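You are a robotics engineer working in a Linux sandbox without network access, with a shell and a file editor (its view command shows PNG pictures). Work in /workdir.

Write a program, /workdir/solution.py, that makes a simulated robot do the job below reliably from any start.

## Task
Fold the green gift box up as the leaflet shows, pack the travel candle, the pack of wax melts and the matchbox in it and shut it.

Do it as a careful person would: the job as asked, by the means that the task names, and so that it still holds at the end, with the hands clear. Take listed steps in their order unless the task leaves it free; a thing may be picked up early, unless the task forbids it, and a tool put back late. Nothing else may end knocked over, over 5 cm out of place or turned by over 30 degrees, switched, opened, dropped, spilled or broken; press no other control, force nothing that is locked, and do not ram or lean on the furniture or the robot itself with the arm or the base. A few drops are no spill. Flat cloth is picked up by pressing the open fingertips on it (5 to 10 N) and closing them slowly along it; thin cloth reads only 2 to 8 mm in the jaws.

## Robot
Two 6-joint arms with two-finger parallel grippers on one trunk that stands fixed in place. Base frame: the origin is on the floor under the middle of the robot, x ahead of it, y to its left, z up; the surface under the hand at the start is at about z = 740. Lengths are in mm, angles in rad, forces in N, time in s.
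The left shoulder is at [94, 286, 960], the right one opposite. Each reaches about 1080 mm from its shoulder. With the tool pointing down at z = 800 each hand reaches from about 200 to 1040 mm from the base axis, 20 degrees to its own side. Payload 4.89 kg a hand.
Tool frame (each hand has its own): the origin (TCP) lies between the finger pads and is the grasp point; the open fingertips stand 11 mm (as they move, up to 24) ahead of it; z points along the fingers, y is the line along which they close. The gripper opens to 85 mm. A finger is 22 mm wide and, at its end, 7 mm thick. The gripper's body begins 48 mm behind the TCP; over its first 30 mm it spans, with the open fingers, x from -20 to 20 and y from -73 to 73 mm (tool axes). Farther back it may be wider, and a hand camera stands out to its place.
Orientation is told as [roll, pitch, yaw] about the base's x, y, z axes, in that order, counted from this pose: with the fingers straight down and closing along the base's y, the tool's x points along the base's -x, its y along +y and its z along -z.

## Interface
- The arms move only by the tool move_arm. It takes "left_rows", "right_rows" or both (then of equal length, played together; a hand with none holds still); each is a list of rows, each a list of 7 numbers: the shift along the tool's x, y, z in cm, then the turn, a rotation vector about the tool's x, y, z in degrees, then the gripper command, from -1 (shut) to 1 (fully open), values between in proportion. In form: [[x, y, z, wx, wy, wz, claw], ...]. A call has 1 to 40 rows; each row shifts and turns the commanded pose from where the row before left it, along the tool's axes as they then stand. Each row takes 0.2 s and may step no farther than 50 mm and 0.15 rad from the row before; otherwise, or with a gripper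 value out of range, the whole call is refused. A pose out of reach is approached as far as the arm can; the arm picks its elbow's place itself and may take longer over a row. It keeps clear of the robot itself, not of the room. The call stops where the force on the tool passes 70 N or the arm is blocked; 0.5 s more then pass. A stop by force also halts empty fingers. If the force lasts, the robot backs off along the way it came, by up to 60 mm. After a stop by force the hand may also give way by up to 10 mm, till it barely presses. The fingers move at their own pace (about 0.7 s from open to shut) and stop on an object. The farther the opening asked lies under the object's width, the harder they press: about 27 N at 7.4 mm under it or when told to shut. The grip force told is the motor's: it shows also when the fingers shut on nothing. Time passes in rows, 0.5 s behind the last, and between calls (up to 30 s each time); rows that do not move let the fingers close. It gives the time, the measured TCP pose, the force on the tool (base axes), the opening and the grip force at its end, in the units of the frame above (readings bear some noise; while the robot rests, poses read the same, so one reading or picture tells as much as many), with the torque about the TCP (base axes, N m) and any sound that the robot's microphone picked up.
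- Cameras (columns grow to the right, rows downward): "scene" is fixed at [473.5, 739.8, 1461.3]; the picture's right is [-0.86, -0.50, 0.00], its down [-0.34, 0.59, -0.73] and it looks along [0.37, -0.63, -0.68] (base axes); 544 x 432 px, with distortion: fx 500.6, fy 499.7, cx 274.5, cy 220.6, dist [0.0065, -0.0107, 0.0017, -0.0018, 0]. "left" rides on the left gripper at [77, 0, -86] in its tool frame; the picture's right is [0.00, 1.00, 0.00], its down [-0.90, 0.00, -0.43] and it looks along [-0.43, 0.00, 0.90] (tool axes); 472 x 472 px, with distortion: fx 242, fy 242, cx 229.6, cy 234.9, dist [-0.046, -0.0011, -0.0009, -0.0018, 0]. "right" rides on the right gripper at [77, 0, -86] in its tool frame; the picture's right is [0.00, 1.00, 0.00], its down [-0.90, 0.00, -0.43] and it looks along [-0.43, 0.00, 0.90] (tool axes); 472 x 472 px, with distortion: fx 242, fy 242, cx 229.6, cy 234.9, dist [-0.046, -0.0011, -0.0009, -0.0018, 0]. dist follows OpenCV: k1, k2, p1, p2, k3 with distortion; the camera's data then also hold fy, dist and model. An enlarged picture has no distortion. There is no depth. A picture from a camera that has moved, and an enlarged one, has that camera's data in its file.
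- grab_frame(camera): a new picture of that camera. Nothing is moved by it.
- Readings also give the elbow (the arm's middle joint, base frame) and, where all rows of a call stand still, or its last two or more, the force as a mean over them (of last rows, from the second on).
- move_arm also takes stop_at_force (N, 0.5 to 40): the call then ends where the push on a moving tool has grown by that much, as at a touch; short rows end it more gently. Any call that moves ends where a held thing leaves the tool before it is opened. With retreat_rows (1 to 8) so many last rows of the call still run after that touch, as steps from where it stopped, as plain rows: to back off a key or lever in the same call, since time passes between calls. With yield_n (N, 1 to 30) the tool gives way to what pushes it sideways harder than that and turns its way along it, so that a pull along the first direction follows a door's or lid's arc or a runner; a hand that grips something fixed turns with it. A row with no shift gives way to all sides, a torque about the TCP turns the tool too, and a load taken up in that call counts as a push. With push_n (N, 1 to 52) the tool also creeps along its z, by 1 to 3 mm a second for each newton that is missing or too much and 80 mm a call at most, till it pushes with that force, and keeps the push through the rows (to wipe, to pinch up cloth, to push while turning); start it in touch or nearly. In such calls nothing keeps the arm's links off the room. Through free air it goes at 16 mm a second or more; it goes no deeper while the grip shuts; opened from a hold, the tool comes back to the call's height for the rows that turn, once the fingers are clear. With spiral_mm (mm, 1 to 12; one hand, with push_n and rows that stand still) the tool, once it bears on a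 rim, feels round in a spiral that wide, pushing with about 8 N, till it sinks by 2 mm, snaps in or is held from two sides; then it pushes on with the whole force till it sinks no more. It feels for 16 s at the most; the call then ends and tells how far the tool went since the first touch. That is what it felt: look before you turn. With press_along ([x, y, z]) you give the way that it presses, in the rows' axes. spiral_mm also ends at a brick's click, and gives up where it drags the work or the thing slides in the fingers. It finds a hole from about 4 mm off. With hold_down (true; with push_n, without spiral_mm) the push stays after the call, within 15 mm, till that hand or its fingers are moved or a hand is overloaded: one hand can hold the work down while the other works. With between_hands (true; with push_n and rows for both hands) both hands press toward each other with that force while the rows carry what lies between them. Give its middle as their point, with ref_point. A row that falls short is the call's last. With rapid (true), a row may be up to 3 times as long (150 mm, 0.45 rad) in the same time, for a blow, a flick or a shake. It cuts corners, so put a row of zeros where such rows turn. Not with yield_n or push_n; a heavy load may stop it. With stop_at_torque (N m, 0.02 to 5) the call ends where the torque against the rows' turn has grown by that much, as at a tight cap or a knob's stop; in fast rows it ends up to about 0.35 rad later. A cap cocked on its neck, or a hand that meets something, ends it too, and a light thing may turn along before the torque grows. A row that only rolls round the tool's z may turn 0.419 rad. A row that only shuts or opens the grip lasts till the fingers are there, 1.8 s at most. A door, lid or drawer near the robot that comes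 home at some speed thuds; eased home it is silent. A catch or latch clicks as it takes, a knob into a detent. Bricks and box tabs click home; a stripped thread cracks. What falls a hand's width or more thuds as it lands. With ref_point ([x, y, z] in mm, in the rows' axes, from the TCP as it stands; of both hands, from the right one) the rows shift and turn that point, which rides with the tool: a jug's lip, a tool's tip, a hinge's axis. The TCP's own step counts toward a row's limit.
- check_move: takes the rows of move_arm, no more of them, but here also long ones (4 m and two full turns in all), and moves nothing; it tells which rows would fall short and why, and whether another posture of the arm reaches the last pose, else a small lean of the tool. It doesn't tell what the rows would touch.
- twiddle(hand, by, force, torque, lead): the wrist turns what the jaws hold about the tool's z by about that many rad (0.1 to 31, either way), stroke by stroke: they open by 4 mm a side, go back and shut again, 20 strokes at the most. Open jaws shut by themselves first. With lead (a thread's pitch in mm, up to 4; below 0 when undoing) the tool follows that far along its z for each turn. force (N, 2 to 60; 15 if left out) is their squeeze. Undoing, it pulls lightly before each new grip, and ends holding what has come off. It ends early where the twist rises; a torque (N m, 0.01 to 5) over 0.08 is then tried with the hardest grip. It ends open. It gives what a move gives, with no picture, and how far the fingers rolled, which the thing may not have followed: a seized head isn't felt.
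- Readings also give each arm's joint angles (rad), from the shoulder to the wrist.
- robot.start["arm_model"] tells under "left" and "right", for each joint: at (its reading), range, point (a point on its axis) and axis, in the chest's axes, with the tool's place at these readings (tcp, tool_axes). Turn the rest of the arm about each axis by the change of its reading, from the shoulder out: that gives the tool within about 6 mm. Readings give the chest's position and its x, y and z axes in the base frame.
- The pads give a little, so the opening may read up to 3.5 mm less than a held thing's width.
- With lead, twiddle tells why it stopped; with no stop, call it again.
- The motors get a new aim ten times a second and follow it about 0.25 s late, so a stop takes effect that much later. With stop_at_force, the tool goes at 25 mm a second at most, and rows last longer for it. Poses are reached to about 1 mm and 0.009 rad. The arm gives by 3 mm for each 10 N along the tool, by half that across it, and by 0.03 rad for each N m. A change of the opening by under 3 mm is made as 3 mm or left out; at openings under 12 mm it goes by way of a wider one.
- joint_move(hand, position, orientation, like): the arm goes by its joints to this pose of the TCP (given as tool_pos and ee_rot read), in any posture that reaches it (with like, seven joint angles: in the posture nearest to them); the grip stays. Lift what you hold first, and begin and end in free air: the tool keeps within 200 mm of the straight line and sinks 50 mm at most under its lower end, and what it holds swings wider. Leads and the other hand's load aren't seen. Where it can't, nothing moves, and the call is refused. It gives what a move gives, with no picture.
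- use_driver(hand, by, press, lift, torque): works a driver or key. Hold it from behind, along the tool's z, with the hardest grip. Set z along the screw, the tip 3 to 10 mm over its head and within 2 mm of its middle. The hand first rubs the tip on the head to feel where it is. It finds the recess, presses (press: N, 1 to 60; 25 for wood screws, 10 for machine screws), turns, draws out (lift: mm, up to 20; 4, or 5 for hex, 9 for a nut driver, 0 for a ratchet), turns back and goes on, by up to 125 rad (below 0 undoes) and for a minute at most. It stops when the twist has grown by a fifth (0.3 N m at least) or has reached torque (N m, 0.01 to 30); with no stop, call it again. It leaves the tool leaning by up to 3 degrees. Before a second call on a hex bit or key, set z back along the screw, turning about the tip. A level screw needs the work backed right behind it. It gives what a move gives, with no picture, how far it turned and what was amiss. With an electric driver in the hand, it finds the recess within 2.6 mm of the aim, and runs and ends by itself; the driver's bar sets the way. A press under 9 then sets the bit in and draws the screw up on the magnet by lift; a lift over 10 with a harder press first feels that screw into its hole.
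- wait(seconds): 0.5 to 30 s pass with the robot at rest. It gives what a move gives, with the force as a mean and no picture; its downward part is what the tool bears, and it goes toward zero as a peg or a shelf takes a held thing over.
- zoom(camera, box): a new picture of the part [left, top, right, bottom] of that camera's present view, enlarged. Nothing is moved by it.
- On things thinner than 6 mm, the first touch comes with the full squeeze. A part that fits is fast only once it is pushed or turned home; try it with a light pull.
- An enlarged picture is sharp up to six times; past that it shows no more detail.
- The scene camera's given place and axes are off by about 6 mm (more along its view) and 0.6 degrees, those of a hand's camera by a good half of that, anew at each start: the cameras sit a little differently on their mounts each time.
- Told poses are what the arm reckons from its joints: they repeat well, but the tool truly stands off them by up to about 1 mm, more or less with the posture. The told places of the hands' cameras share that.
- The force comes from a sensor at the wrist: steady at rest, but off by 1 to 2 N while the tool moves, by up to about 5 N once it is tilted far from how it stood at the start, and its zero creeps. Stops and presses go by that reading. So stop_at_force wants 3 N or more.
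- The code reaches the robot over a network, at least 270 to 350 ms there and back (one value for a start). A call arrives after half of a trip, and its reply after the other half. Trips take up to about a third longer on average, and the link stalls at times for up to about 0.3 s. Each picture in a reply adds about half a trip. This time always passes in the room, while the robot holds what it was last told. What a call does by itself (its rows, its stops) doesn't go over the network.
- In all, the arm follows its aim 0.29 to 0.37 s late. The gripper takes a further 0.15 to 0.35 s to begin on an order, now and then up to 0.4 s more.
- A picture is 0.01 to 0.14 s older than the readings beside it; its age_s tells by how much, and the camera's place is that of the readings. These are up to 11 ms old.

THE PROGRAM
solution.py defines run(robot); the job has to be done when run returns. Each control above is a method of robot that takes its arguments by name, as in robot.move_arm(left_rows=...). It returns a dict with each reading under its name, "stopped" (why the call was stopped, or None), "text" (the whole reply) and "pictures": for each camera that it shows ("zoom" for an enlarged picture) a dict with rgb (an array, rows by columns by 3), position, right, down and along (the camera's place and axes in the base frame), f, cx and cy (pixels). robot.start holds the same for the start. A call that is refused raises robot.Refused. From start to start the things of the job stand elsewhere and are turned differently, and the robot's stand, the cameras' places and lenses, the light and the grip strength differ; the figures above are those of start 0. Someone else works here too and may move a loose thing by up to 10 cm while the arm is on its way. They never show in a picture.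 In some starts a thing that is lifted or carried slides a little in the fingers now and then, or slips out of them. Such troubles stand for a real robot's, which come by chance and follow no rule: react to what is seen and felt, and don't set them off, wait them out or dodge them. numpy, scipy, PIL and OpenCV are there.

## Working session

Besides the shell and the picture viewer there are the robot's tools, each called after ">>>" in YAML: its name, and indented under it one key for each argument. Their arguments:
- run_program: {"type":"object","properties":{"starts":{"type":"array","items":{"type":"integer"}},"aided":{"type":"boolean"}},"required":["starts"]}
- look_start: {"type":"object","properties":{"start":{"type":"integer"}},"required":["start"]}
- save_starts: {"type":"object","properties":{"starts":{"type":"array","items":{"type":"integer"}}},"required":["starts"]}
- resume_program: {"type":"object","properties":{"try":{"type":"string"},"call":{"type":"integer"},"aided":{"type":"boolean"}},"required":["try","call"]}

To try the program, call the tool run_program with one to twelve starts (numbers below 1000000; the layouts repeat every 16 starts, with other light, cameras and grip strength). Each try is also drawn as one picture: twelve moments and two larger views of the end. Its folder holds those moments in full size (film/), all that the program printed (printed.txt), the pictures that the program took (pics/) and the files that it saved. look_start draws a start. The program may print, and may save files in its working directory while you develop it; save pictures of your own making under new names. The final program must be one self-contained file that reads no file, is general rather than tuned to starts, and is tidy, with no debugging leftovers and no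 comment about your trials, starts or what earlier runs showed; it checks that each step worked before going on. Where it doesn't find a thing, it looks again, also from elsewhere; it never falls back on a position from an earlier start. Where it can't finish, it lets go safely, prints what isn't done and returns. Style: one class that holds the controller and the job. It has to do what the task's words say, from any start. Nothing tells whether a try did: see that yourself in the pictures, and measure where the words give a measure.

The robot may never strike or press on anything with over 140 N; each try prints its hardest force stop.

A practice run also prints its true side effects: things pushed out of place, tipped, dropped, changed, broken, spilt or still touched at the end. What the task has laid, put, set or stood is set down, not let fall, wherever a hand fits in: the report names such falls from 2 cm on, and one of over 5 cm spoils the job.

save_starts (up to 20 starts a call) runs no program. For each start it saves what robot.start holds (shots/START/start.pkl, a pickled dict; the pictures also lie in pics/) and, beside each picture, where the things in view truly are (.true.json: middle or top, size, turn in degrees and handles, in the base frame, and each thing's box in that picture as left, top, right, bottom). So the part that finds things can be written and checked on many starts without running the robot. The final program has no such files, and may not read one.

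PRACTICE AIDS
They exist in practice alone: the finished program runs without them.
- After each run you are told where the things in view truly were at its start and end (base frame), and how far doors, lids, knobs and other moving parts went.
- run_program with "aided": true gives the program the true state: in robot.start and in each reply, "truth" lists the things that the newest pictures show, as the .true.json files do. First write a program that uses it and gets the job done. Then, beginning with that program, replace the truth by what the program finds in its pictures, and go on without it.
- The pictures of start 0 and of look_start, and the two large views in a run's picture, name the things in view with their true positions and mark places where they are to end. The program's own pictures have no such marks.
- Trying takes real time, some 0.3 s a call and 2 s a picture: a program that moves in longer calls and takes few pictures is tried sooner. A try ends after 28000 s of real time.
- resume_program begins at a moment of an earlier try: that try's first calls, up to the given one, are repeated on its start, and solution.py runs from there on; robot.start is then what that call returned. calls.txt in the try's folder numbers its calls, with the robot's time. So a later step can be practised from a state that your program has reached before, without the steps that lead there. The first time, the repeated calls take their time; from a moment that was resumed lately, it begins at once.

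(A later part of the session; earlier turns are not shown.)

```bash
cd /workdir; cat parts/e_plan.py parts/f_things.py
```

```text
    # ------------------------------------------------------------------ planning

    def ease(self, box, scenes):
        """The least margin, in reach or in room, that the scenes leave the arms with the box at this pose."""
        margin, postures = 28.0, []
        for scene in scenes:
            postures.append({hand: solve_arm(hand, box @ poses) for hand, poses in scene.items()})
            for joints in postures[-1].values():
                if np.isnan(joints).any() or np.ptp(joints[:, 5]) > 4:
                    return -np.inf
                margin = min(margin, 1.5 * (UPPER_ARM + FOREARM) * (1 - np.cos(joints[:, 2].min() / 2)))
        for scene in postures:
            arms = [place_arm(hand, joints[[*range(0, len(joints), 2), -1]], 0)[1][:, :30] for hand, joints in scene.items()]
            margin = min(margin, *(self.room(arm).min() for arm in arms))
            if len(arms) == 2:
                margin = min(margin, *(room_between(a[:, :24], b).min() for a, b in (arms, arms[::-1])))
        return margin

    def best_place(self, stages, places):
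        """Of the places (cost, box pose, key to the stages), the cheapest that leaves the arms enough margin."""
        stages = {key: [{hand: poses_of(path) for hand, path in scene.items()} for scene in scenes]
                  for key, scenes in stages.items()}
        best = np.inf, None, None
        for cost, box, key in sorted(places, key=lambda place: place[0]):
            if cost >= best[0]:
                break
            margin = self.ease(box, stages[key])
            if margin > 3 and cost + (28 - margin) / 4 < best[0]:
                best = cost + (28 - margin) / 4, box, key
        return best

    def plan(self):
        """Chooses where the blank is gripped at the table's edge, where it is tipped and where it is folded, and
        which hand holds it and which shuts it."""
        def on_table(pose, points, margin):
            x, y, _ = carry(pose, [(*point, 0) for point in points]).T
            return min(x.min() - self.ends[0], self.ends[1] - x.max(), y.min()) > margin

        def places(ys, headings, near, points, margin, keys):
            return [(abs(x - near) / 80 + abs(y - ys[0]) / 30 + abs(heading) / 25 + cost, self.table @ flat(x, y, heading), key)
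                    for x in np.arange(self.ends[0] + 240, self.ends[1] - 240, 30) for y in ys for heading in headings
                    if on_table(flat(x, y, heading), points, margin) for cost, key in keys]

        near = within(self.table, self.box)[0, 3]
        options = []
        for holder in HANDS:
            stages = {(closer, swing): folding_stage(holder, swing) + closing_stage(closer)
                      for closer in HANDS for swing in (0, 30, 65)}
            work = self.best_place(stages, places((105, 90, 120), range(-60, 61, 5), near, both_halves([(HALF_X, -40)]), 5,
                                                  [(key[1] / 20, key) for key in stages]))
            if work[1] is not None:
                x = within(self.table, work[1])[0, 3]
                tip = self.best_place({0: tipping_stage(holder)}, places(
                    (0, -30, 30), np.arange(-75, 76, 7.5), x, [(-30, HALF_Y), (30, HALF_Y), (-62, 255), (62, 255)], 5, [(0, 0)]))
                edge = self.best_place({0: edge_stage(holder)}, places((HALF_Y - OVERHANG,), (0,), x, [(0, 0)], 0, [(0, 0)]))
                options.append((work[0] + tip[0] + edge[0], holder, edge[1], tip[1], *work[1:]))
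        best = min(options, key=lambda option: option[0], default=[np.inf])
        if np.isinf(best[0]):
            raise RuntimeError("the table has no place where both hands can fold the box")
        _, self.holder, self.edge_place, self.tip_place, self.work_place, (self.closer, self.swing) = best

    def survey(self):
        """Finds the table, the blank, the things and whatever else stands about, and plans the work."""
        views = [self.view(camera, picture) for camera, picture in self.first_pictures.items()]
        self.find_table(views)
        for count, view in enumerate(self.roam()):
            views.append(view)
            if count == 0:
                continue
            views.append(self.view("scene"))
            if self.find_table(views):
                self.box = self.find_blank(views)
                if self.spot_things(THINGS, views) and self.box is not None:
                    break
        else:
            raise RuntimeError("the table, the blank or one of the things is not to be seen")
        self.find_clutter(views)
        x = within(self.table, self.box)[0, 3]
        for shift in (0, 200, -200):
            target = carry(self.table, (x + shift, 30, 0))
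            view = self.look(self.nearest_hand(target), target, 400, UP, 370, -self.table[:3, 1])
            if view and self.find_edge(view):
                self.box = self.fit_box([view, views[-1]], self.box, {}, (), ())[0]
                return self.plan()
        raise RuntimeError("the table's edge is not to be seen")

    def nearest_hand(self, point):
        return min(set(HANDS) - self.busy, key=lambda hand: np.linalg.norm(ARM_BASE * (1, -SIDE[hand], 1) - point))

    def drag_stops(self):
        """Where the blank is dragged to, one place after the other. It makes a large turn well away from the edge."""
        middle = flat(0, BALANCE_Y)
        lying = within(self.table, self.box @ middle)
        if abs(heading_of(lying)) < 25:
            return [self.edge_place]
        spots = [(x, y) for y in (175, 150, 125) for x in np.linspace(lying[0, 3], within(self.table, self.edge_place)[0, 3], 3)]
        spot = max(spots, key=lambda spot: min(265, self.clutter.query(spot)[0]))
        return [self.table @ flat(*spot, heading) @ np.linalg.inv(middle) for heading in (heading_of(lying), 0)] + [self.edge_place]

    def needed_ground(self):
        """Points of the table that the card or an arm will pass low over while the box is folded."""
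        middle, card = flat(0, BALANCE_Y), card_points({})[::2] - (0, BALANCE_Y, 0)
        swung = self.work_place @ flat(0, 0, -SIDE[self.holder] * self.swing)
        stops = [self.box, *self.drag_stops(), self.tip_place, self.work_place]
        points = [carry(blend(a @ middle, b @ middle, share), card)
                  for a, b in zip(stops, stops[1:]) for share in np.linspace(0, 1, 12)]
        points += [carry(blend(self.work_place, swung, share), FACES[self.holder + " inner"]) for share in (0.3, 0.7, 1)]
        for box, scenes in ((self.edge_place, edge_stage(self.holder)), (self.tip_place, tipping_stage(self.holder)),
                            (self.work_place, folding_stage(self.holder, self.swing))):
            for hand, path in (item for scene in scenes for item in scene.items()):
                balls = swept(hand, box @ poses_of(path))
                points.append(balls[balls[:, 2] - balls[:, 3] < TABLE_Z + 35, :3])
        return cKDTree(np.vstack(points)[:, :2])

    # ------------------------------------------------------------------ handling the things

    def clear_ground(self):
        """Moves the things out of the way of the folding."""
        self.spot_things(THINGS, [self.view("scene")])
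        ground = self.needed_ground()
        for name in THINGS:
            if ground.query(self.things[name][:2, 3])[0] < 55:
                self.put_aside(name, ground, 1.5)

    def packers(self, box):
        paths = [poses_of(packing_path(name) + (pushing_path(name) if THINGS[name]["push"] else [])) for name in THINGS]
        return [hand for hand in HANDS if self.ease(box, [{hand: path} for path in paths]) > 3]

    def fitting_grips(self, name, pose, hands, grips):
        """Cost, hand, grip and opening of the ways to take the thing at this pose, the cheapest first."""
        near, found = self.loose_points(name), []
        for hand, (grip, width) in itertools.product(hands, grips):
            at = pose @ grip
            joints = solve_arm(hand, [at, shifted(at, 35 * UP), backed(at, 115)])
            if not np.isnan(joints).any() and joints[:, 2].min() > 0.3 and np.ptp(joints[:, 5]) < 2:
                balls = place_arm(hand, joints, min(85, width + 20))[1]
                if self.room(balls, near).min() > 0:
                    cost = 12 * abs(at[2, 2] + 1) + (width > 60) + abs(joints[0] - self.joints(hand)) @ LEVERS / 1500
                    found.append((cost, hand, grip, width))
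        return sorted(found, key=lambda way: way[0])

    def find_thing(self, name, hand):
        """Sees where a thing lies: by the hand's camera as it stands, else from higher up, else from all round."""
        before = self.things[name]
        if self.spot_things([name], [self.close_up(hand, before[:3, 3], 130)], before):
            return
        if self.spot_things([name], [self.look(hand, before[:3, 3], 230, UP, 380)], before):
            return
        if not any(self.spot_things([name], [view, self.view("scene")]) for view in self.roam()):
            raise RuntimeError(f"the {name} is not to be seen")

    def take(self, name, hand, grip, width):
        """Picks a thing up, unless it turns out to lie elsewhere. Returns whether it is held."""
        before = self.things[name]
        self.travel(hand, backed(before @ grip, 115), min(85, width + 20))
        above = self.aim[hand]
        self.find_thing(name, hand)
        at = self.things[name] @ grip
        if gap(at, before @ grip) > 25 or gap(above, self.aim[hand]) > 1 or not reachable(hand, [at, backed(at, 45)]) \
                or np.linalg.norm(turn_between(at, above)) > 0.3:
            return False
        self.go(hand, backed(at, 45), backed(at, 28))
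        if self.go(hand, at, step=5, stop_at_force=7):
            self.set_jaw(hand, width - 3.5)
            if self.now[hand + "_grasp_force"] > 5 and self.now[hand + "_opening"] < width + 3:
                self.load[hand] = name
                self.busy.add(hand)
                if self.go(hand, shifted(at, 35 * UP), step=12):
                    return True
        self.let_go(hand, min(85, width + 20))
        return False

    def let_go(self, hand, opening):
        self.load[hand] = None
        self.withdraw(hand, 25, 30, opening)

    def set_down(self, hand, pose):
        """Lowers the load till it stands, at about this pose of the hand. Returns whether it was still held."""
        if not self.go(hand, shifted(pose, 9 * UP), step=10):
            return False
        self.go(hand, shifted(pose, -2 * UP), step=1.5, stop_at_force=3)
        if self.aim[hand][2, 3] < pose[2, 3]:
            self.go(hand, pose)
        return self.now[hand + "_grasp_force"] > 5

    def put_aside(self, name, ground, detour):
        """Moves a thing to a near free spot off `ground`. A spot from which it cannot be packed costs `detour` more."""
        packers, height = self.packers(self.work_place), THINGS[name]["size"][2]
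        spots = grid(np.arange(self.ends[0] + 80, self.ends[1] - 80, 25), np.arange(70, 600, 25), height / 2).reshape(-1, 3)
        spots = carry(self.table, spots[self.clutter.query(spots[:, :2])[0] > 110])
        spots = spots[ground.query(spots[:, :2])[0] > 80]

        def choose():
            free, now = spots, self.things[name]
            for other, pose in self.things.items():
                free = free[np.linalg.norm(free - pose[:3, 3], axis=1) > 115 * (other != name)]
            ways = self.fitting_grips(name, now, set(HANDS) - self.busy, thing_grips(name, (0, -15, -28, -40), 90))[:8]
            moves = [(way[0] + np.linalg.norm(spot - now[:3, 3]) / 150 + abs(change) / 200, spot, change, *way[1:])
                     for way in ways for spot in free for change in (0, 35, -35, 75, -75)]
            best = np.inf,
            for cost, spot, change, hand, *grip in sorted(moves, key=lambda move: move[0]):
                if cost >= best[0]:
                    break
                goal = rigid(spot, now[:3, :3] @ turn(UP, change))
                if reachable(hand, goal @ grip[0]) and self.fitting_grips(name, goal, [hand], [grip]):
                    cost += detour * (not self.fitting_grips(name, goal, packers, thing_grips(name, (10,), 180)))
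                    best = min(best, (cost, goal, hand, *grip), key=lambda move: move[0])
            if len(best) == 1:
                raise RuntimeError(f"the {name} cannot be moved to a free spot")
            return best[1:]

        for _ in range(7):
            goal, hand, grip, width = choose()
            if self.take(name, hand, grip, width):
                arrived = self.travel(hand, shifted(goal @ grip, 35 * UP)) and self.set_down(hand, goal @ grip)
                self.things[name] = rigid((*(self.pose(hand) @ np.linalg.inv(grip))[:2, 3], goal[2, 3]), goal[:3, :3])
                self.let_go(hand, min(85, width + 20))
                if arrived:
                    return
                self.find_thing(name, hand)
        raise RuntimeError(f"the {name} cannot be picked up")

    def pack_things(self):
        for name in THINGS:
            for _ in range(8):
                if self.pack(name):
                    self.packed.append(name)
                    break
            else:
                raise RuntimeError(f"the {name} does not get into the box")

    def pack(self, name):
        """Tries to put a thing into the box. Returns whether it lies in its place."""
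        thing = THINGS[name]
        ways = self.fitting_grips(name, self.things[name], self.packers(self.box), thing_grips(name, (10,), 180))
        if not ways:
            if self.lies_inside(name):
                return True
            self.put_aside(name, cKDTree(carry(self.box, card_points(self.angles) * 1.6)[:, :2]), 20)
            return False
        _, hand, grip, width = ways[0]
        if not self.take(name, hand, grip, width):
            return False
        path = moved(self.box, packing_path(name))
        push = moved(self.box, pushing_path(name)) if thing["push"] else []
        arrived = self.travel(hand, path[0], then=path + push) and self.go(hand, path[1], step=15) and self.set_down(hand, path[-1])
        self.things[name] = rigid((*(self.pose(hand) @ np.linalg.inv(grip))[:2, 3], self.things[name][2, 3]),
                                  (self.pose(hand) @ np.linalg.inv(grip))[:3, :3])
        self.load[hand] = None
        self.set_jaw(hand, width + (7 if push else 4))
        if arrived and push:
            self.go(hand, *push, step=6, twist=0.08)
            self.go(hand, shifted(self.aim[hand], -5 * np.sign(thing["push"][0]) * self.box[:3, 0]))
        self.withdraw(hand, 85)
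        self.things[name] = flat(*self.things[name][:2, 3], heading_of(self.things[name]), self.things[name][2, 3])
        views = self.locate_box((hand, (0, -0.3, 1)), creases=("back", "lid"))
        if not self.spot_things([name], views, self.box):
            self.find_thing(name, hand)
        aim = np.add(thing["place"], thing["push"] or 0)
        return self.lies_inside(name) and np.linalg.norm(within(self.box, self.things[name])[:2, 3] - aim) < 14

    def lies_inside(self, name):
        return (abs(within(self.box, self.things[name])[:2, 3]) < (HALF_X - 20, HALF_Y - 15)).all()
```

```bash
cd /workdir; cat parts/g_fold.py parts/z_run.py; cat dev.py
```

```text
    # ------------------------------------------------------------------ folding

    def steer(self, hand, grip, path):
        """A path of the box's frame in the base frame, for a hand that now holds the box as `grip` means it to."""
        return [self.box @ pose @ within(self.box @ grip, self.aim[hand]) for pose in path]

    def holds(self, hand, low=0.7, high=3.5):
        return low < self.now[hand + "_opening"] < high

    def grip_card(self, hand, grip, opening=30.0, back=55.0, low=0.7, high=3.5):
        """Takes hold of a panel; the shut jaws must read between `low` and `high`."""
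        self.travel(hand, backed(self.box @ grip, back), opening, then=[self.box @ grip])
        if self.go(hand, self.box @ grip, step=5, stop_at_force=8):
            self.set_jaw(hand, 0)
            if self.holds(hand, low, high):
                self.busy.add(hand)
                return True
        self.withdraw(hand, back, opening=opening)
        return False

    def hold(self, hand, grip, **options):
        """Takes hold of the standing box, looking for it anew after a miss."""
        for _ in range(3):
            if self.grip_card(hand, grip, **options):
                return
            self.locate_box((hand, (0.5 * SIDE[hand], -0.4, 1)), creases=("back", "lid"))
        raise RuntimeError(f"the {hand} hand does not get hold of the box")

    def pin(self, hand, pose, newtons):
        """Comes down on the card with shut fingertips and keeps it pressed."""
        self.travel(hand, shifted(self.box @ pose, 30 * UP), 0, then=[self.box @ pose])
        self.go(hand, self.box @ pose)
        self.press(hand, newtons, hold_down=True)
        self.busy.add(hand)

    def drag(self, goal, slack):
        """Slides the blank under two open fingertips, stroke by stroke, till it is within `slack` (x, y, heading) of
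        the goal. The fingertips slip a little, so each stroke is made longer by what the last one fell short."""
        middle, fingers, gains = flat(0, BALANCE_Y), tool((0, 0, 6), -UP, Y, 85), vec(0.85, 0.7)
        for _ in range(12):
            start = self.box @ middle
            error = within(goal @ middle, start)
            if (abs(vec(*error[:2, 3], heading_of(error))) < slack).all():
                return
            share = min(1, 150 / (gap(start, goal @ middle) + 1), 80 / (abs(heading_of(error)) + 1))
            shift, angle = (goal @ middle - start)[:3, 3] * share / gains[0], -heading_of(error) * share / gains[1]
            strokes = []
            for hand, heading in itertools.product(HANDS, range(0, 360, 20)):
                path = [shifted(start @ flat(0, 0, heading + angle * s) @ fingers, shift * s) for s in np.linspace(0, 1, 7)]
                tips = carry(within(self.table, path[-1]), [(0, 45, 0), (0, -45, 0)])
                if tips[:, 1].min() > 20 and self.ease(np.eye(4), [{hand: np.array([backed(path[0], 40), *path])}]) > 10:
                    strokes.append((abs(solve_arm(hand, path[0])[0] - self.joints(hand)) @ LEVERS, hand, path))
            if not strokes:
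                raise RuntimeError("the blank is out of reach")
            _, hand, path = min(strokes, key=lambda stroke: stroke[0])
            self.travel(hand, backed(path[0], 40), 85, then=path)
            self.go(hand, path[0])
            self.press(hand, 8)
            self.press(hand, 8, *(shifted(pose, (self.aim[hand] - path[0])[2, 3] * UP) for pose in path[1:]), step=10, twist=0.07)
            self.withdraw(hand, 45)
            self.box = shifted(start @ flat(0, 0, angle * gains[1]), shift * gains[0]) @ np.linalg.inv(middle)
            self.locate_box((hand, UP))
            asked = vec(np.linalg.norm(shift), abs(angle))
            done = vec(gap(start, self.box @ middle), abs(heading_of(within(start, self.box))))
            gains = np.where(asked > (40, 20), np.clip(done / (asked + 1e-6), 0.45, 1), gains)
        raise RuntimeError("the blank cannot be slid to its place")

    def take_blank(self):
        """Slides the blank till its front wall overhangs the table's edge, and takes hold of that wall."""
        holder, helper = self.holder, OTHER[self.holder]
        for attempt in range(4):
            self.clear_ground()
            *turning, edge = self.drag_stops()
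            for stop in turning:
                self.drag(stop, (35, 35, 15))
            self.drag(edge, (20, 7, 3.5))
            if attempt == 0:
                # The flat blank, seen from several sides, shows how the cameras truly sit on their mounts.
                self.locate_box(*((hand, way, camera) for hand in HANDS for way, camera in (
                    ((0.4 * SIDE[hand], 0, 1), X), ((0.8 * SIDE[hand], -0.6, 1), -Y), ((0, -0.2, 1), -X))),
                    creases=("front",), cameras=("scene", *HANDS))
            self.pin(helper, table_pin(helper, "floor"), 12)
            self.locate_box((holder, (0.6 * SIDE[holder], -0.5, 1)), creases=("front",))
            error = within(edge, self.box)
            held = abs(error[1, 3]) < 12 and abs(error[0, 3]) < 35 and self.grip_card(holder, front_grip(holder, 30), 70, 45)
            self.withdraw(helper, 0, 30)
            if held:
                self.go(holder, *moved(self.box, [front_grip(holder, 40), shifted(front_grip(holder, 50), UP)]))
                self.angles["front"] = 50
                return
        raise RuntimeError("the front wall cannot be gripped")

    def slide_to(self, place, then, shapes):
        """The holder takes the box to another place. The other arm first clears the way for this, for the holder's
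        poses `then`, and for the card, whose points are `shapes`."""
        holder = self.holder
        stops = [blend(self.box, place, share) for share in np.linspace(0, 1, 6)]
        path = [stop @ within(self.box, self.aim[holder]) for stop in stops]
        card = np.vstack([carry(stop, shapes[::4]) for stop in stops[::2] + [place]])
        self.make_way(OTHER[holder], np.vstack([swept(holder, path + moved(place, then)), as_balls(card, 15)]))
        self.go(holder, *path[1:], step=12, twist=0.06)
        self.box = place

    def raise_walls(self):
        """Folds the back and the front wall far beyond upright, so that they spring back to about upright."""
        holder, helper = self.holder, OTHER[self.holder]
        self.slide_to(self.tip_place, tipping_path(holder), card_points(self.angles))
        self.locate_box((helper, (0.6 * SIDE[helper], 0.2, 1)))
        self.pin(helper, table_pin(helper, "tuck"), 20)
        path = self.steer(holder, tipping_path(holder)[0], tipping_path(holder))
        lowering = [shifted(front_grip(holder, 90 - tipped, tipped), (1 + 3 * sin(tipped)) * UP) for tipped in range(80, -1, -10)]
        grip = within(self.box @ tipping_path(holder)[0], self.aim[holder])
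        self.go(holder, *path, step=15)
        self.wait(20)
        self.go(holder, *path[:7:-1], self.box @ lowering[0] @ grip, step=15)
        self.withdraw(helper, 0, 30)
        lying, shapes = self.box, []
        for tipped in (0, 40, 80):
            self.box, self.angles = lying @ hinge((0, HALF_Y, 0), -X, tipped), {"front": 90 - tipped, "back": 66 + tipped / 6}
            shapes.append(carry(within(lying, self.box), card_points(self.angles)))
        self.make_way(helper, as_balls(carry(lying, np.vstack(shapes)[::4]), 25))
        self.box = lying
        self.slide_to(self.work_place, lowering, np.vstack(shapes))
        self.go(holder, *(self.box @ pose @ grip for pose in lowering), step=15)
        standing = self.aim[holder]
        self.go(holder, shifted(standing, -9 * UP), step=1, stop_at_force=4)
        self.go(holder, shifted(standing, max(-6, self.pose(holder)[2, 3] - standing[2, 3] + 0.3) * UP), None)
        if not self.holds(holder):
            raise RuntimeError("the blank has slipped from the hand")
        self.angles = {"front": 90, "back": 66}
        self.locate_box((helper, (0.9 * SIDE[helper], -0.2, 1)), (helper, (0.5 * SIDE[helper], 0.4, 1)), creases=("back", "lid"))
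        if self.angles["back"] < 45:
            raise RuntimeError("the back wall does not stay up")
        path = self.steer(holder, front_grip(holder), [front_grip(holder, angle) for angle in np.linspace(90, 142, 8)])
        self.go(holder, *path, step=15)
        self.wait(20)
        self.go(holder, *path[::-1], step=15)

    def sweep(self, hand, path, back, away, seconds):
        """Folds a flap along the path with shut fingertips, lets the crease set, and backs off."""
        path = moved(self.box, path)
        self.travel(hand, path[0], 0, then=path)
        self.go(hand, *path[1:], step=12)
        self.wait(seconds)
        self.go(hand, *path[:-back:-1], step=15)
        self.go(hand, shifted(self.aim[hand], self.box[:3, :3] @ away))
        self.settle(hand)

    def fold_ears(self):
        for hand in (OTHER[self.holder], self.holder):
            if hand in self.busy:
                self.hold(OTHER[hand], front_grip(OTHER[hand]))
                self.withdraw(hand, opening=30)
            ears = [f"{hand} {wall} ear" for wall in ("back", "front")]
            for attempt in range(4):
                flat_ears = [ear for ear in ears if self.angles.get(ear, 0) < 55]
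                if not flat_ears:
                    break
                if attempt == 3:
                    raise RuntimeError(f"the {flat_ears[0]} does not stay in")
                for ear in flat_ears:
                    self.sweep(hand, ear_path(hand, ear.split()[1]), 8, (SIDE[hand] * 40, 0, 55), 12)
                    self.angles[ear] = 90
                self.locate_box((hand, (0.7 * SIDE[hand], -0.2, 1)), creases=("back", "lid", hand + " wing", *ears))

    def raise_side_wall(self, hand, grip, swing):
        """The other hand, which holds the box by `grip`, tilts it till this hand can get under the side wall."""
        holder, side, outer = OTHER[hand], SIDE[hand], hand + " outer"
        motions = tilting_motions(hand, swing)
        for _ in range(3):
            path = self.steer(holder, grip, [grip] + [motion @ grip for motion in motions[1:]])
            card = np.vstack([carry(self.box @ motion, card_points(self.angles)[::4]) for motion in motions])
            self.make_way(hand, np.vstack([swept(holder, path), as_balls(card, 15)]))
            self.go(holder, *path[1:], step=15)
            self.wait(8)
            self.go(holder, *path[::-1], step=15)
            self.angles[outer] = 25
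            self.locate_box((hand, (0.9 * side, -0.7, 0.8)), creases=(outer, "back", "lid"))
            if self.angles[outer] > 15:
                break
        else:
            raise RuntimeError(f"the {outer} wall does not come off the table")
        path, (ready, opening) = moved(self.box, side_wall_path(hand)), moved(self.box, rolling_path(hand))[0]
        self.travel(hand, shifted(path[0], 25 * UP), 0, then=path)
        self.go(hand, *path, step=12)
        self.wait(8)
        self.go(hand, path[-2], shifted(path[-3], 15 * side * self.box[:3, 0]), ready, step=15)
        self.set_jaw(hand, opening)
        self.angles[outer] = 50
        self.busy.add(hand)

    def roll_inner_wall(self, hand):
        """Rolls the inner wall over the ears, and pinches it against the outer wall, where its tabs catch."""
        path = moved(self.box, rolling_path(hand))
        for first, last in ((1, 7), (7, 11), (11, 12), (12, 13), (13, 14), (14, 15)):
            self.go(hand, *path[first:last], None, None, step=8, twist=0.07)
        self.set_jaw(hand, 0)
        if not self.holds(hand, 3, 9):
            raise RuntimeError(f"the {hand} inner wall has not rolled over")
        self.angles.update({f"{hand} {panel}": 90 for panel in ("outer", "rim", "inner", "front ear", "back ear")}, front=90, back=90)

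    def fold_side_walls(self):
        first, second = self.holder, OTHER[self.holder]
        self.raise_side_wall(first, front_grip(second), self.swing)
        # While the first inner wall rolls over, the back wall must stand upright for its ear to fit under it.
        self.withdraw(second, opening=30)
        self.angles["front"] = 85
        for _ in range(3):
            self.locate_box((second, (SIDE[second], 0, 0.9)), creases=("back", "lid", "front", first + " outer"))
            if self.grip_card(second, ear_grip(second, self.angles["back"]), 34, 50):
                break
        else:
            raise RuntimeError("the back wall cannot be held")
        path = [ear_grip(second, angle) for angle in np.linspace(self.angles["back"], 88, 6)]
        self.go(second, *moved(self.box, path), None, None, step=8)
        self.roll_inner_wall(first)
        self.withdraw(first, 45, opening=26)
        self.hold(first, wall_grip(first), low=3, high=9)
        self.withdraw(second, 50, opening=30)
        self.raise_side_wall(second, wall_grip(first), 0)
        self.roll_inner_wall(second)
        for hand in (second, first):
            self.withdraw(hand, opening=26)
        self.locate_box((second, (0.6 * SIDE[second], -0.5, 1)), creases=("back", "lid", "left rim", "right rim"))
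        for hand in (second, first):
            self.lock_wall(hand)

    def lock_wall(self, hand):
        """Presses the rim until the inner wall's tabs click into the floor."""
        for along, newtons in ((0, 12), (25, 15), (-25, 15)):
            rim, clicks = self.box @ shifted(rim_press(hand, 10), along * Y), self.clicks
            self.travel(hand, shifted(rim, 25 * UP), 0, then=[rim])
            self.go(hand, shifted(rim, 4 * UP))
            self.press(hand, newtons, *[None] * 6)
            height = self.pose(hand)[2, 3] - rim[2, 3]
            self.withdraw(hand, 0, 35)
            if self.clicks > clicks:
                return
        if abs(height) > 4:
            raise RuntimeError(f"the {hand} side wall does not lock")

    # ------------------------------------------------------------------ shutting

    def fold_wings(self):
        for hand in (OTHER[self.closer], self.closer):
            wing, side = hand + " wing", SIDE[hand]
            self.hold(OTHER[hand], backed(wall_grip(OTHER[hand]), 12), low=3, high=9)
            if hand in self.busy:
                self.withdraw(hand, opening=24)
            for seconds in (10, 20, 30):
                self.sweep(hand, wing_path(hand), 8, (side * 60, -50, 50), seconds)
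                self.angles[wing] = 90
                self.locate_box((hand, (0.35 * side, -0.5, 1)), creases=(wing, "lid", "tuck"))
                if self.angles[wing] > 85:
                    break
            if self.angles[wing] < 78:
                raise RuntimeError(f"the lid's {wing} does not stay folded")

    def fold_tuck(self):
        hand = self.closer
        for seconds in (8, 20, 30):
            fork = self.box @ tuck_fork(hand, self.angles.get("lid", 0), self.angles.get("tuck", 0))
            self.travel(hand, backed(fork, 50), 50, then=moved(self.box, tuck_path(hand)))
            self.go(hand, fork)
            self.set_jaw(hand, 4.5)
            self.go(hand, *moved(self.box, tuck_path(hand)[1:]), step=12, twist=0.08)
            self.wait(seconds)
            self.go(hand, *(self.box @ tuck_fork(hand, *angles) for angles in ((-25, 80), (-5, 62), (12, 55))), step=12, twist=0.08)
            self.withdraw(hand, 50, opening=25)
            self.angles.update(lid=0, tuck=55)
            self.locate_box((hand, (SIDE[hand], -0.2, 0.7)), creases=("lid", "tuck"))
            if self.angles["tuck"] > 40:
                return
        raise RuntimeError("the tuck flap does not stay folded")

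    def shut_lid(self):
        hand, holder = self.closer, OTHER[self.closer]
        self.withdraw(holder, opening=24)
        rim = self.box @ rim_press(holder, 25)
        self.travel(holder, shifted(rim, 35 * UP), 0, then=[rim])
        self.go(holder, shifted(rim, 5 * UP))
        self.go(holder, shifted(rim, -5 * UP), step=2, stop_at_force=4)
        self.press(holder, 18, hold_down=True)
        self.busy.add(holder)
        self.sweep(hand, lid_path(hand), 8, (0, 0, 45), 5)
        self.angles["lid"] = 50
        for _ in range(3):
            self.locate_box((hand, (SIDE[hand], -0.2, 0.7)), creases=("lid", "tuck"))
            if self.angles["lid"] > 86:
                break
            path = moved(self.box, tucking_path(hand))
            (knee, opening), = moved(self.box, [knee_pinch(hand, self.angles["lid"], self.angles["tuck"])])
            self.travel(hand, backed(knee, 45), opening, then=path)
            self.go(hand, knee, step=6)
            for step in path[1:5]:
                self.go(hand, step, None, None, step=4, twist=0.04)
            self.go(hand, *path[5:], step=5, twist=0.06)
            self.press(hand, 8, *[None] * 8)
            self.withdraw(hand, 0, 60)
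            self.angles.update(lid=90, tuck=90)
        self.withdraw(holder, 30, 30)
        self.wait(5)
        self.locate_box((hand, (SIDE[hand], -0.4, 0.6)), creases=("lid",))
        if self.angles["lid"] < 85:
            raise RuntimeError("the lid does not stay shut")

    # ------------------------------------------------------------------ the job

    def steps(self):
        return [("find the blank and the things", self.survey), ("take up the blank", self.take_blank),
                ("raise the front and back walls", self.raise_walls), ("fold the ears in", self.fold_ears),
                ("raise the side walls and roll the inner walls in", self.fold_side_walls),
                ("pack the things", self.pack_things), ("fold the lid's wings", self.fold_wings),
                ("fold the tuck flap", self.fold_tuck), ("shut the lid", self.shut_lid)]

    def stand_clear(self):
        """Sets down what is still carried, lets go of the box and lifts the hands away."""
        for hand in HANDS:
            try:
                if self.load[hand]:
                    self.go(hand, shifted(self.aim[hand], (TABLE_Z - self.aim[hand][2, 3]) * UP), step=4, stop_at_force=4)
                    self.let_go(hand, min(85, self.jaw[hand] + 12))
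                elif hand in self.busy or self.aim[hand][2, 3] < TABLE_Z + 100:
                    self.withdraw(hand, 50, 15, max(self.jaw[hand], 26))
            except (RuntimeError, self.robot.Refused) as trouble:
                print(f"The {hand} hand is not clear: {trouble}.")

    def run(self):
        steps = self.steps()
        try:
            while steps:
                steps[0][1]()
                steps.pop(0)
            print("The box is folded, packed and shut.")
        except (RuntimeError, self.robot.Refused) as trouble:
            print(f"Stopped, as {trouble}. Not done: {'; '.join(what for what, _ in steps)}.")
        self.stand_clear()


def run(robot):
    GiftBoxJob(robot).run()
import builtins, pickle, sys, os, glob, time, traceback
from job import *
np.set_printoptions(precision=1, suppress=True, linewidth=200)
def log(*a):
    with open('log.txt', 'a') as f: builtins.print(*a, file=f)
SHORT={'front wall':'F','back wall':'B','lid':'LID','tuck flap':'TUCK'}
MINE={'front':'F','back':'B','lid':'LID','tuck':'TUCK'}
for s in ('left','right'):
    for n,m,k in (('front ear','front ear','fe'),('back ear','back ear','be'),('outer wall','outer','o'),('wall top','rim','t'),('inner wall','inner','i'),('lid wing','wing','w')):
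        SHORT[f'{s} {n}']=MINE[f'{s} {m}']=s[0].upper()+k
class Spy:
    """wraps the robot: logs calls, keeps the truth"""
    def __init__(s, robot):
        s._r = robot; s.Refused = robot.Refused; s.start = dict(robot.start); s.truth = {}; s.n = 0; s.shown = {}; s.take(robot.start)
    def take(s, r):
        s.fresh = set()
        for t in r.get('truth') or []:
            n = t['name'].replace('green gift box ', ''); n = SHORT.get(n, n); s.truth[n] = t; s.fresh.add(n)
    def state(s, everything=False):
        out = []
        for n in sorted(s.fresh):
            t = s.truth[n]
            if 'now' in t:
                if abs(t['now']-s.shown.get(n, 0)) > 2.5 or (everything and abs(t['now']) > 1): out.append(f"{n}={t['now']:.0f}"); s.shown[n] = t['now']
            elif 'centre' in t:
                v = np.array([*t['centre'], t['yaw'], t.get('tilt', 0)])
                if np.abs(v-s.shown.get(n, 1e9)).max() > 2.5: out.append(f"{n.split()[-1] if n in THINGS or 'box' in n else n}@"+','.join(f'{x:.0f}' for x in v)); s.shown[n] = v
        return ' '.join(out)
    def __getattr__(s, name):
        f = getattr(s._r, name)
        def call(**kw):
            r = f(**kw); s.n += 1; s.take(r)
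            fr = sys._getframe(1); names = []
            while fr and len(names) < 14: names.append(fr.f_code.co_name); fr = fr.f_back
            who = [n for n in names if n not in ('send', 'follow', 'go', 'call', '<lambda>', '<dictcomp>', '<listcomp>', '<genexpr>', '<module>', 'run', 'g')][:2]
            msg = f"[{s.n}] {'<'.join(who)}"; note = ''
            for h in HANDS:
                if h+'_rows' in kw:
                    F = np.array(r[h+'_ft_force']); msg += f' {h[0].upper()}'
                    if np.linalg.norm(F) > 7: note += f' F={F}'
                    if r[h+'_grasp_force'] > 3 and r[h+'_opening'] > .2 and 'set_jaw' in who: note += f" o={r[h+'_opening']}"
            if r.get('stopped'): note += ' STOP '+r['stopped'][8:62]
            extra = [l for l in r['text'].split('\n') if l and not l.startswith(('left_', 'right_', 'clock', 'chest', 'left joints', 'right joints', 'stopped', 'stops so'))]
            if extra and name in ('move_arm', 'wait'): note += ' !'+' / '.join(extra)[:140]
            st = s.state()
            if st or note: log(msg+note, st)
            return r
        return call
class Dev(GiftBoxJob):
    def __init__(s, robot, resume=None, until=None, cheat=False):
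        spy = Spy(robot); s.first_step = 0; s.until = until
        if resume:
            t, k = resume.split(':')
            d, spy.n, spy.truth = pickle.load(open(glob.glob(f'/workdir/runs/{t}_*/mark_{k}.pkl')[0], 'rb')); s.__dict__.update(d); s.robot = spy; s.first_step = int(k); s.until = until
        else: super().__init__(spy)
        s.spy = spy; s.cheat = cheat
    def steps(s):
        def wrapped(k, what, f):
            def g():
                d = {a: v for a, v in s.__dict__.items() if a not in ('robot', 'spy')}
                pickle.dump((d, s.spy.n, s.spy.truth), open(f'mark_{k}.pkl', 'wb')); log(f'=== {k} {what}: call {s.spy.n} t={s.now["clock"]:.0f}')
                try: f()
                except BaseException as e: log('FAIL', repr(e), [f'{x.name}:{x.lineno}' for x in traceback.extract_tb(e.__traceback__)][-6:]); raise
            return what, g
        return [wrapped(k, *x) for k, x in enumerate(super().steps())][s.first_step:s.until]
    def true_box(s):
        b = s.spy.truth.get('green gift box'); return None if b is None else flat(*b['centre'][:2], b['yaw'], TABLE_Z)
    def plan(s):
        super().plan(); W = lambda p: '(%.0f,%.0f,%.0f)' % (*within(s.table, p)[:2, 3], heading_of(within(s.table, p)))
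        log(f'table {heading_of(s.table):.1f} d={s.table[:2,3]@s.table[:2,1]:.0f} ends {s.ends} clutter {s.clutter.n} blank {W(s.box)} edge {W(s.edge_place)} tip {W(s.tip_place)} work {W(s.work_place)}', s.holder, s.closer, s.swing)
    def keep(s, tag, views, *more):
        pickle.dump(([{k: v.astype('f2') if k == 'colour' else v for k, v in w.items()} for w in views if w], dict(s.mount), s.spy.truth, *more), open(f'v_{s.spy.n}_{tag}.pkl', 'wb'))
    def search_box(s, views, creases):
        s.keep('box', views, s.box, dict(s.angles), creases); return super().search_box(views, creases)
    def find_clutter(s, views):
        s.keep('survey', views, s.table, s.ends, s.box, s.things); return super().find_clutter(views)
    def fit_box(s, views, box, angles, creases, cameras):
        b, a, q = super().fit_box(views, box, angles, creases, cameras); T = s.spy.truth; t = s.true_box()
        err = '' if t is None else 'err %.1f,%.1f,%.1f' % (*within(t, b)[:2, 3], heading_of(within(t, b)))
        log(f'   fit[{s.spy.n}] {len(views)}v q={q:.2f} {err}', *(f"{MINE[c]} {a[c]:.0f}/{T.get(MINE[c], {}).get('now', np.nan) if MINE[c] in s.spy.fresh else np.nan:.0f}" for c in creases))
        if s.cheat and t is not None and not cameras:
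            return t, {**a, **{c: T[MINE[c]]['now'] for c in creases if MINE[c] in T}}, 1
        return b, a, q
    def spot_things(s, names, views, near=None):
        s.keep('thing', views, list(names), near, s.table, s.ends); ok = super().spot_things(names, views, near); T = s.spy.truth
        log(f'   spot[{s.spy.n}]', ok, *(f"{n.split()[-1]} {(s.things[n][:2,3]-T[n]['centre'][:2]).round(1)}"+('' if n == CANDLE else f" {wrap(2*(heading_of(s.things[n])-T[n]['yaw']))/2:.0f}") for n in names if n in s.things and n in T))
        return ok
    def send(s, h, goals, options):
        r = super().send(h, goals, options)
        e = s.pose(h)[:3, 3]-s.aim[h][:3, 3]; a = np.degrees(np.linalg.norm(turn_between(s.pose(h), s.aim[h])))
        if 'push_n' not in options and (np.linalg.norm(e) > 7 or a > 2): log(f'    {h} off by {e} {a:.1f}deg')
        return r
```

```bash
cd /workdir; sed -n 253,293p <(cat parts/c_move.py parts/d_see.py); for n in 1 13; do echo "---- $n"; cut -c1-220 runs/033_start$n/log.txt; done
```

```text
                axes = aimed @ turn(UP, roll)
                poses.append(rigid(target + towards * distance * share - axes @ HAND_CAMERA, axes))
                costs.append(5 * np.linalg.norm(towards - ways[0]) + 4 * abs(share - 1) - 3 * axes[:, 0] @ camera)
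        joints = solve_arm(hand, poses)
        costs = np.where(joints[:, 2] > 0.4, costs + abs(joints - self.joints(hand)) @ LEVERS / 700, np.inf)
        near, beside, tries = self.loose_points(), self.arm(OTHER[hand]), 0
        for k in np.argsort(costs)[:min(400, np.isfinite(costs).sum())]:
            arm = place_arm(hand, joints[k], self.jaw[hand])[1]
            sight = as_balls(np.linspace(carry(poses[k], HAND_CAMERA), target, 8)[:-2], 20)
            hindered = OTHER[hand] in self.busy and min(room_between(arm, beside) - 25, room_between(beside, sight)) < 0
            if self.room(arm, near) > 30 and not hindered and tries < 4:
                try:
                    self.travel(hand, poses[k])
                except RuntimeError:
                    tries += 1
                    continue
                self.make_way(OTHER[hand], sight + (0, 0, 0, 40))
                return self.close_up(hand, target, radius)
        return None

    def eye(self, view):
        return view["told"] @ self.mount[view["camera"]]

    def project(self, view, points):
        local = carry(np.linalg.inv(self.eye(view)), points)
        x, y = (local[..., k] / np.maximum(local[..., 2], 1e-3) for k in (0, 1))
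        x, y = np.clip(x, -1.6, 1.6), np.clip(y, -1.6, 1.6)
        k1, k2, p1, p2, k3 = view.get("dist", np.zeros(5))
        r2 = x * x + y * y
        gain = 1 + r2 * (k1 + r2 * (k2 + r2 * k3))
        x, y = x * gain + 2 * p1 * x * y + p2 * (r2 + 2 * x * x), y * gain + p1 * (r2 + 2 * y * y) + 2 * p2 * x * y
        return np.stack([view["cx"] + view["f"] * x, view["cy"] + view.get("fy", view["f"]) * y], axis=-1)

    @staticmethod
    def sample(view, pixels):
        return cv2.remap(view["colour"], pixels.astype(np.float32), None, cv2.INTER_LINEAR)

    def colours(self, view, points):
        return self.sample(view, self.project(view, points))

    def find_table(self, views):
---- 1
=== 0 find the blank and the things: call 0 t=0
[1] travel<look L box@770,216,741,-126,0 matchbox@940,-135,748,-56,0 melts@872,20,751,9,0 candle@971,507,753,-139,0
   spot[5] True candle [ 1. -3.] melts [2.5 0.3] -1 matchbox [ 1.4 -0.3] -0
   fit[7] 2v q=0.82 err -1.0,2.2,-0.0
table -89.9 d=591 ends [-469.5  725.5] clutter 3025 blank (105,181,-36) edge (220,26,-0) tip (281,0,-7) work (220,90,5) right left 0
=== 1 take up the blank: call 7 t=10
   spot[8] True candle [ 9.5 -4.3] melts [ 7.8 -5.6] -1 matchbox [ 4.1 -2.3] -0
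   spot[10] True melts [-2.3 -0.1] -0
[13] set_jaw<take R o=39.7 
[14] take<put_aside R melts@872,19,786,9,0
[15] travel<put_aside R melts@871,-179,846,123,21 pillar candle@1170,-270,795,180,0
[16] travel<put_aside R melts@889,-239,786,44,0
[17] set_down<put_aside R melts@889,-239,760,44,0
[18] set_down<put_aside R melts@888,-239,749,44,0
[24] press<drag L F=[-3.1  0.1  8.9] 
[25] press<drag L F=[4.  0.  8.1] box@716,216,741,-126,0
   fit[29] 2v q=0.65 err -1.2,1.4,-0.2
[32] press<drag L F=[-2.4 -0.2  9.4] 
[33] press<drag L box@715,212,741,-126,0
   fit[37] 2v q=0.66 err -0.8,6.4,-0.0
[40] press<drag L F=[-2.2  0.1  8.4] 
[41] press<drag L F=[ 1.  -1.3  7. ] box@711,210,741,-124,0
   fit[45] 2v q=0.59 err 0.5,-1.6,0.4
   fit[48] 2v q=0.68 err 0.7,-2.2,0.4
[51] press<drag L F=[-2.7  0.1  8.9] 
[52] press<drag L F=[ 1.  -1.2  8.1] box@711,207,741,-122,0
   fit[57] 2v q=0.59 err 0.9,-1.5,0.2
   fit[60] 2v q=0.68 err 0.9,-2.5,0.1
[63] press<drag L F=[-1.5  1.3  7.9] 
[64] press<drag L F=[ 0.2 -0.2  8. ] box@711,204,741,-120,0
   fit[68] 2v q=0.59 err 0.9,-2.0,0.1
   fit[71] 2v q=0.67 err 1.2,-3.0,0.1
[74] press<drag L F=[-3.5  0.5  7.9] 
[75] press<drag L F=[-1.1 -0.4  7. ] box@712,201,741,-118,0
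   fit[79] 2v q=0.58 err 0.8,-2.4,-0.4
   fit[82] 2v q=0.66 err 1.0,-3.1,-0.4
[85] press<drag L F=[-2.3  0.4  8.2] 
[86] press<drag L F=[-1.3 -0.3  8.2] 
   fit[90] 2v q=0.57 err 0.6,-1.9,0.0
   fit[93] 2v q=0.66 err 0.4,-2.6,0.0
[96] press<drag L F=[-2.4  0.   7.8] 
[97] press<drag L F=[ 0.1 -1.   7.9] box@712,197,741,-116,0
   fit[101] 2v q=0.59 err 1.0,-1.9,0.1
   fit[104] 2v q=0.68 err 0.9,-2.1,0.1
[107] press<drag L F=[-2.5  0.4  7.8] 
[108] press<drag L F=[ 0.8 -0.5  8. ] box@714,194,741,-115,0
   fit[112] 2v q=0.60 err 0.8,-2.6,0.0
   fit[115] 2v q=0.68 err 0.9,-3.0,0.0
[118] press<drag L F=[-2.2  0.6  8.3] 
[119] press<drag L F=[ 0.  -1.2  8.9] 
   fit[123] 2v q=0.59 err 1.3,-2.4,-0.2
   fit[126] 2v q=0.67 err 1.2,-3.0,-0.2
[129] press<drag L F=[-2.3  0.9  8.1] 
[130] press<drag L F=[ 0.1 -1.2  7.3] box@716,190,741,-114,0
   fit[134] 2v q=0.60 err 1.0,-1.9,0.3
   fit[137] 2v q=0.67 err 0.8,-2.3,0.4
[140] press<drag L F=[-2.2  0.6  8.5] 
[141] press<drag L F=[-0.4 -0.9  8.9] 
   fit[145] 2v q=0.58 err 0.8,-1.9,-0.1
   fit[148] 2v q=0.67 err 0.5,-3.0,-0.1
[151] press<drag L F=[-2.5  0.   8.1] 
[152] press<drag L box@718,187,741,-113,0
   fit[156] 2v q=0.60 err 1.2,-2.2,0.6
FAIL RuntimeError('the blank cannot be slid to its place') ['g:62', 'take_blank:1411', 'drag:1402']
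---- 13
=== 0 find the blank and the things: call 0 t=0
[1] travel<look L box@639,-489,741,-83,0 matchbox@459,-533,748,36,0 melts@407,-792,749,-95,0 candle@901,-233,753,76,0
   spot[5] True candle [-1.2 -9.1] melts [4. 0.] 2 matchbox [ 3.5 -1.6] 1
   fit[7] 2v q=0.75 err 5.3,-1.3,-0.4
table -135.0 d=593 ends [-558.   635.8] clutter 2648 blank (-20,207,52) edge (-228,26,-0) tip (-108,-0,53) work (-78,90,35) right right 65
=== 1 take up the blank: call 7 t=11
   spot[8] True candle [1.3 4.3] melts [-0.6  8.7] 1 matchbox [0.  7.8] -0
[10] travel<take R pillar candle@1174,-467,800,135,0
   spot[11] True candle [ 1.8 -2.7]
[14] set_jaw<take R o=56.5 
[15] take<put_aside R candle@900,-234,788,76,0
[16] travel<put_aside R candle@916,-160,788,76,0
[17] set_down<put_aside R candle@916,-160,762,76,0
[18] set_down<put_aside R STOP in row 8 (right hand): the force on the tool changed b candle@916,-160,753,76,0
   spot[22] True matchbox [ 0.6 -3.9] 0
[25] set_jaw<take R o=56.0 
[26] take<put_aside R matchbox@457,-533,784,36,0
[27] travel<put_aside R matchbox@368,-600,783,35,0
[28] set_down<put_aside R matchbox@368,-600,758,35,0
[29] set_down<put_aside R STOP in row 8 (right hand): the force on the tool changed b matchbox@368,-600,749,35,0
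[35] press<drag R F=[-1.4  0.7  8.1] 
[36] press<drag R F=[ 3.2 -1.4  8.5] box@589,-443,741,-84,0
   fit[40] 2v q=0.65 err 3.1,3.1,-0.1
[43] press<drag R F=[-0.4 -2.   8.9] 
[44] press<drag R F=[ 0.7 -1.9  7.1] box@587,-439,741,-85,0
   fit[48] 2v q=0.16 err -101.1,37.8,-45.9
   fit[51] 2v q=0.68 err 5.4,-2.7,0.0
[54] press<drag R F=[-0.7  0.7  8.1] 
[55] press<drag R F=[ 1.3 -1.   7.6] box@587,-433,741,-88,0
   fit[59] 2v q=0.14 err -66.7,5.2,-15.7
   fit[62] 2v q=0.65 err -2.0,-7.1,-0.2
[65] press<drag R F=[-1.3 -0.3  8.2] 
[66] press<drag R box@588,-429,741,-91,0
   fit[71] 2v q=0.55 err -2.2,-6.5,0.1
   fit[74] 2v q=0.64 err -1.8,-7.2,0.1
[77] press<drag R F=[-1.5  0.   7.7] 
[78] press<drag R F=[ 0.2 -0.3  7.6] box@591,-423,741,-93,0
   fit[82] 2v q=0.53 err -1.0,-6.3,-0.1
   fit[85] 2v q=0.63 err -0.7,-7.3,-0.1
[88] press<drag R F=[-0.6  0.   8.2] 
[89] press<drag R F=[ 0.3 -0.1  9. ] box@593,-420,741,-95,0
   fit[93] 2v q=0.55 err -1.8,-6.3,-0.2
   fit[96] 2v q=0.63 err -1.3,-7.4,-0.2
[99] press<drag R F=[-1.1  0.4  8.6] 
   fit[104] 2v q=0.56 err -1.1,-6.4,0.2
   fit[107] 2v q=0.62 err -0.3,-7.2,0.2
[110] press<drag R F=[-0.8 -0.2  8.9] 
[111] press<drag R F=[1.3 0.8 8. ] box@596,-415,741,-98,0
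   fit[115] 2v q=0.64 err -5.5,-3.2,-1.1
[118] press<drag R F=[-0.5 -0.1  7.4] 
   fit[123] 2v q=0.66 err -5.8,-3.9,-1.2
[126] press<drag R F=[-0.7 -0.1  7.7] 
[127] press<drag R F=[1.2 1.5 8.6] box@599,-411,741,-100,0
   fit[131] 2v q=0.65 err -5.4,-3.1,-1.1
[134] press<drag R F=[ 0.2 -2.   7.4] 
   fit[139] 2v q=0.69 err -5.3,-3.0,-1.1
[142] press<drag R F=[-0.9 -0.2  7.9] 
   fit[147] 2v q=0.67 err -4.7,-4.0,-1.1
[150] press<drag R F=[-0.3 -1.7  7.5] 
[151] press<drag R F=[1.2 1.3 7.6] box@602,-411,741,-103,0
   fit[155] 2v q=0.69 err -5.8,-3.4,-1.3
FAIL RuntimeError('the blank cannot be slid to its place') ['g:62', 'take_blank:1411', 'drag:1402']
```

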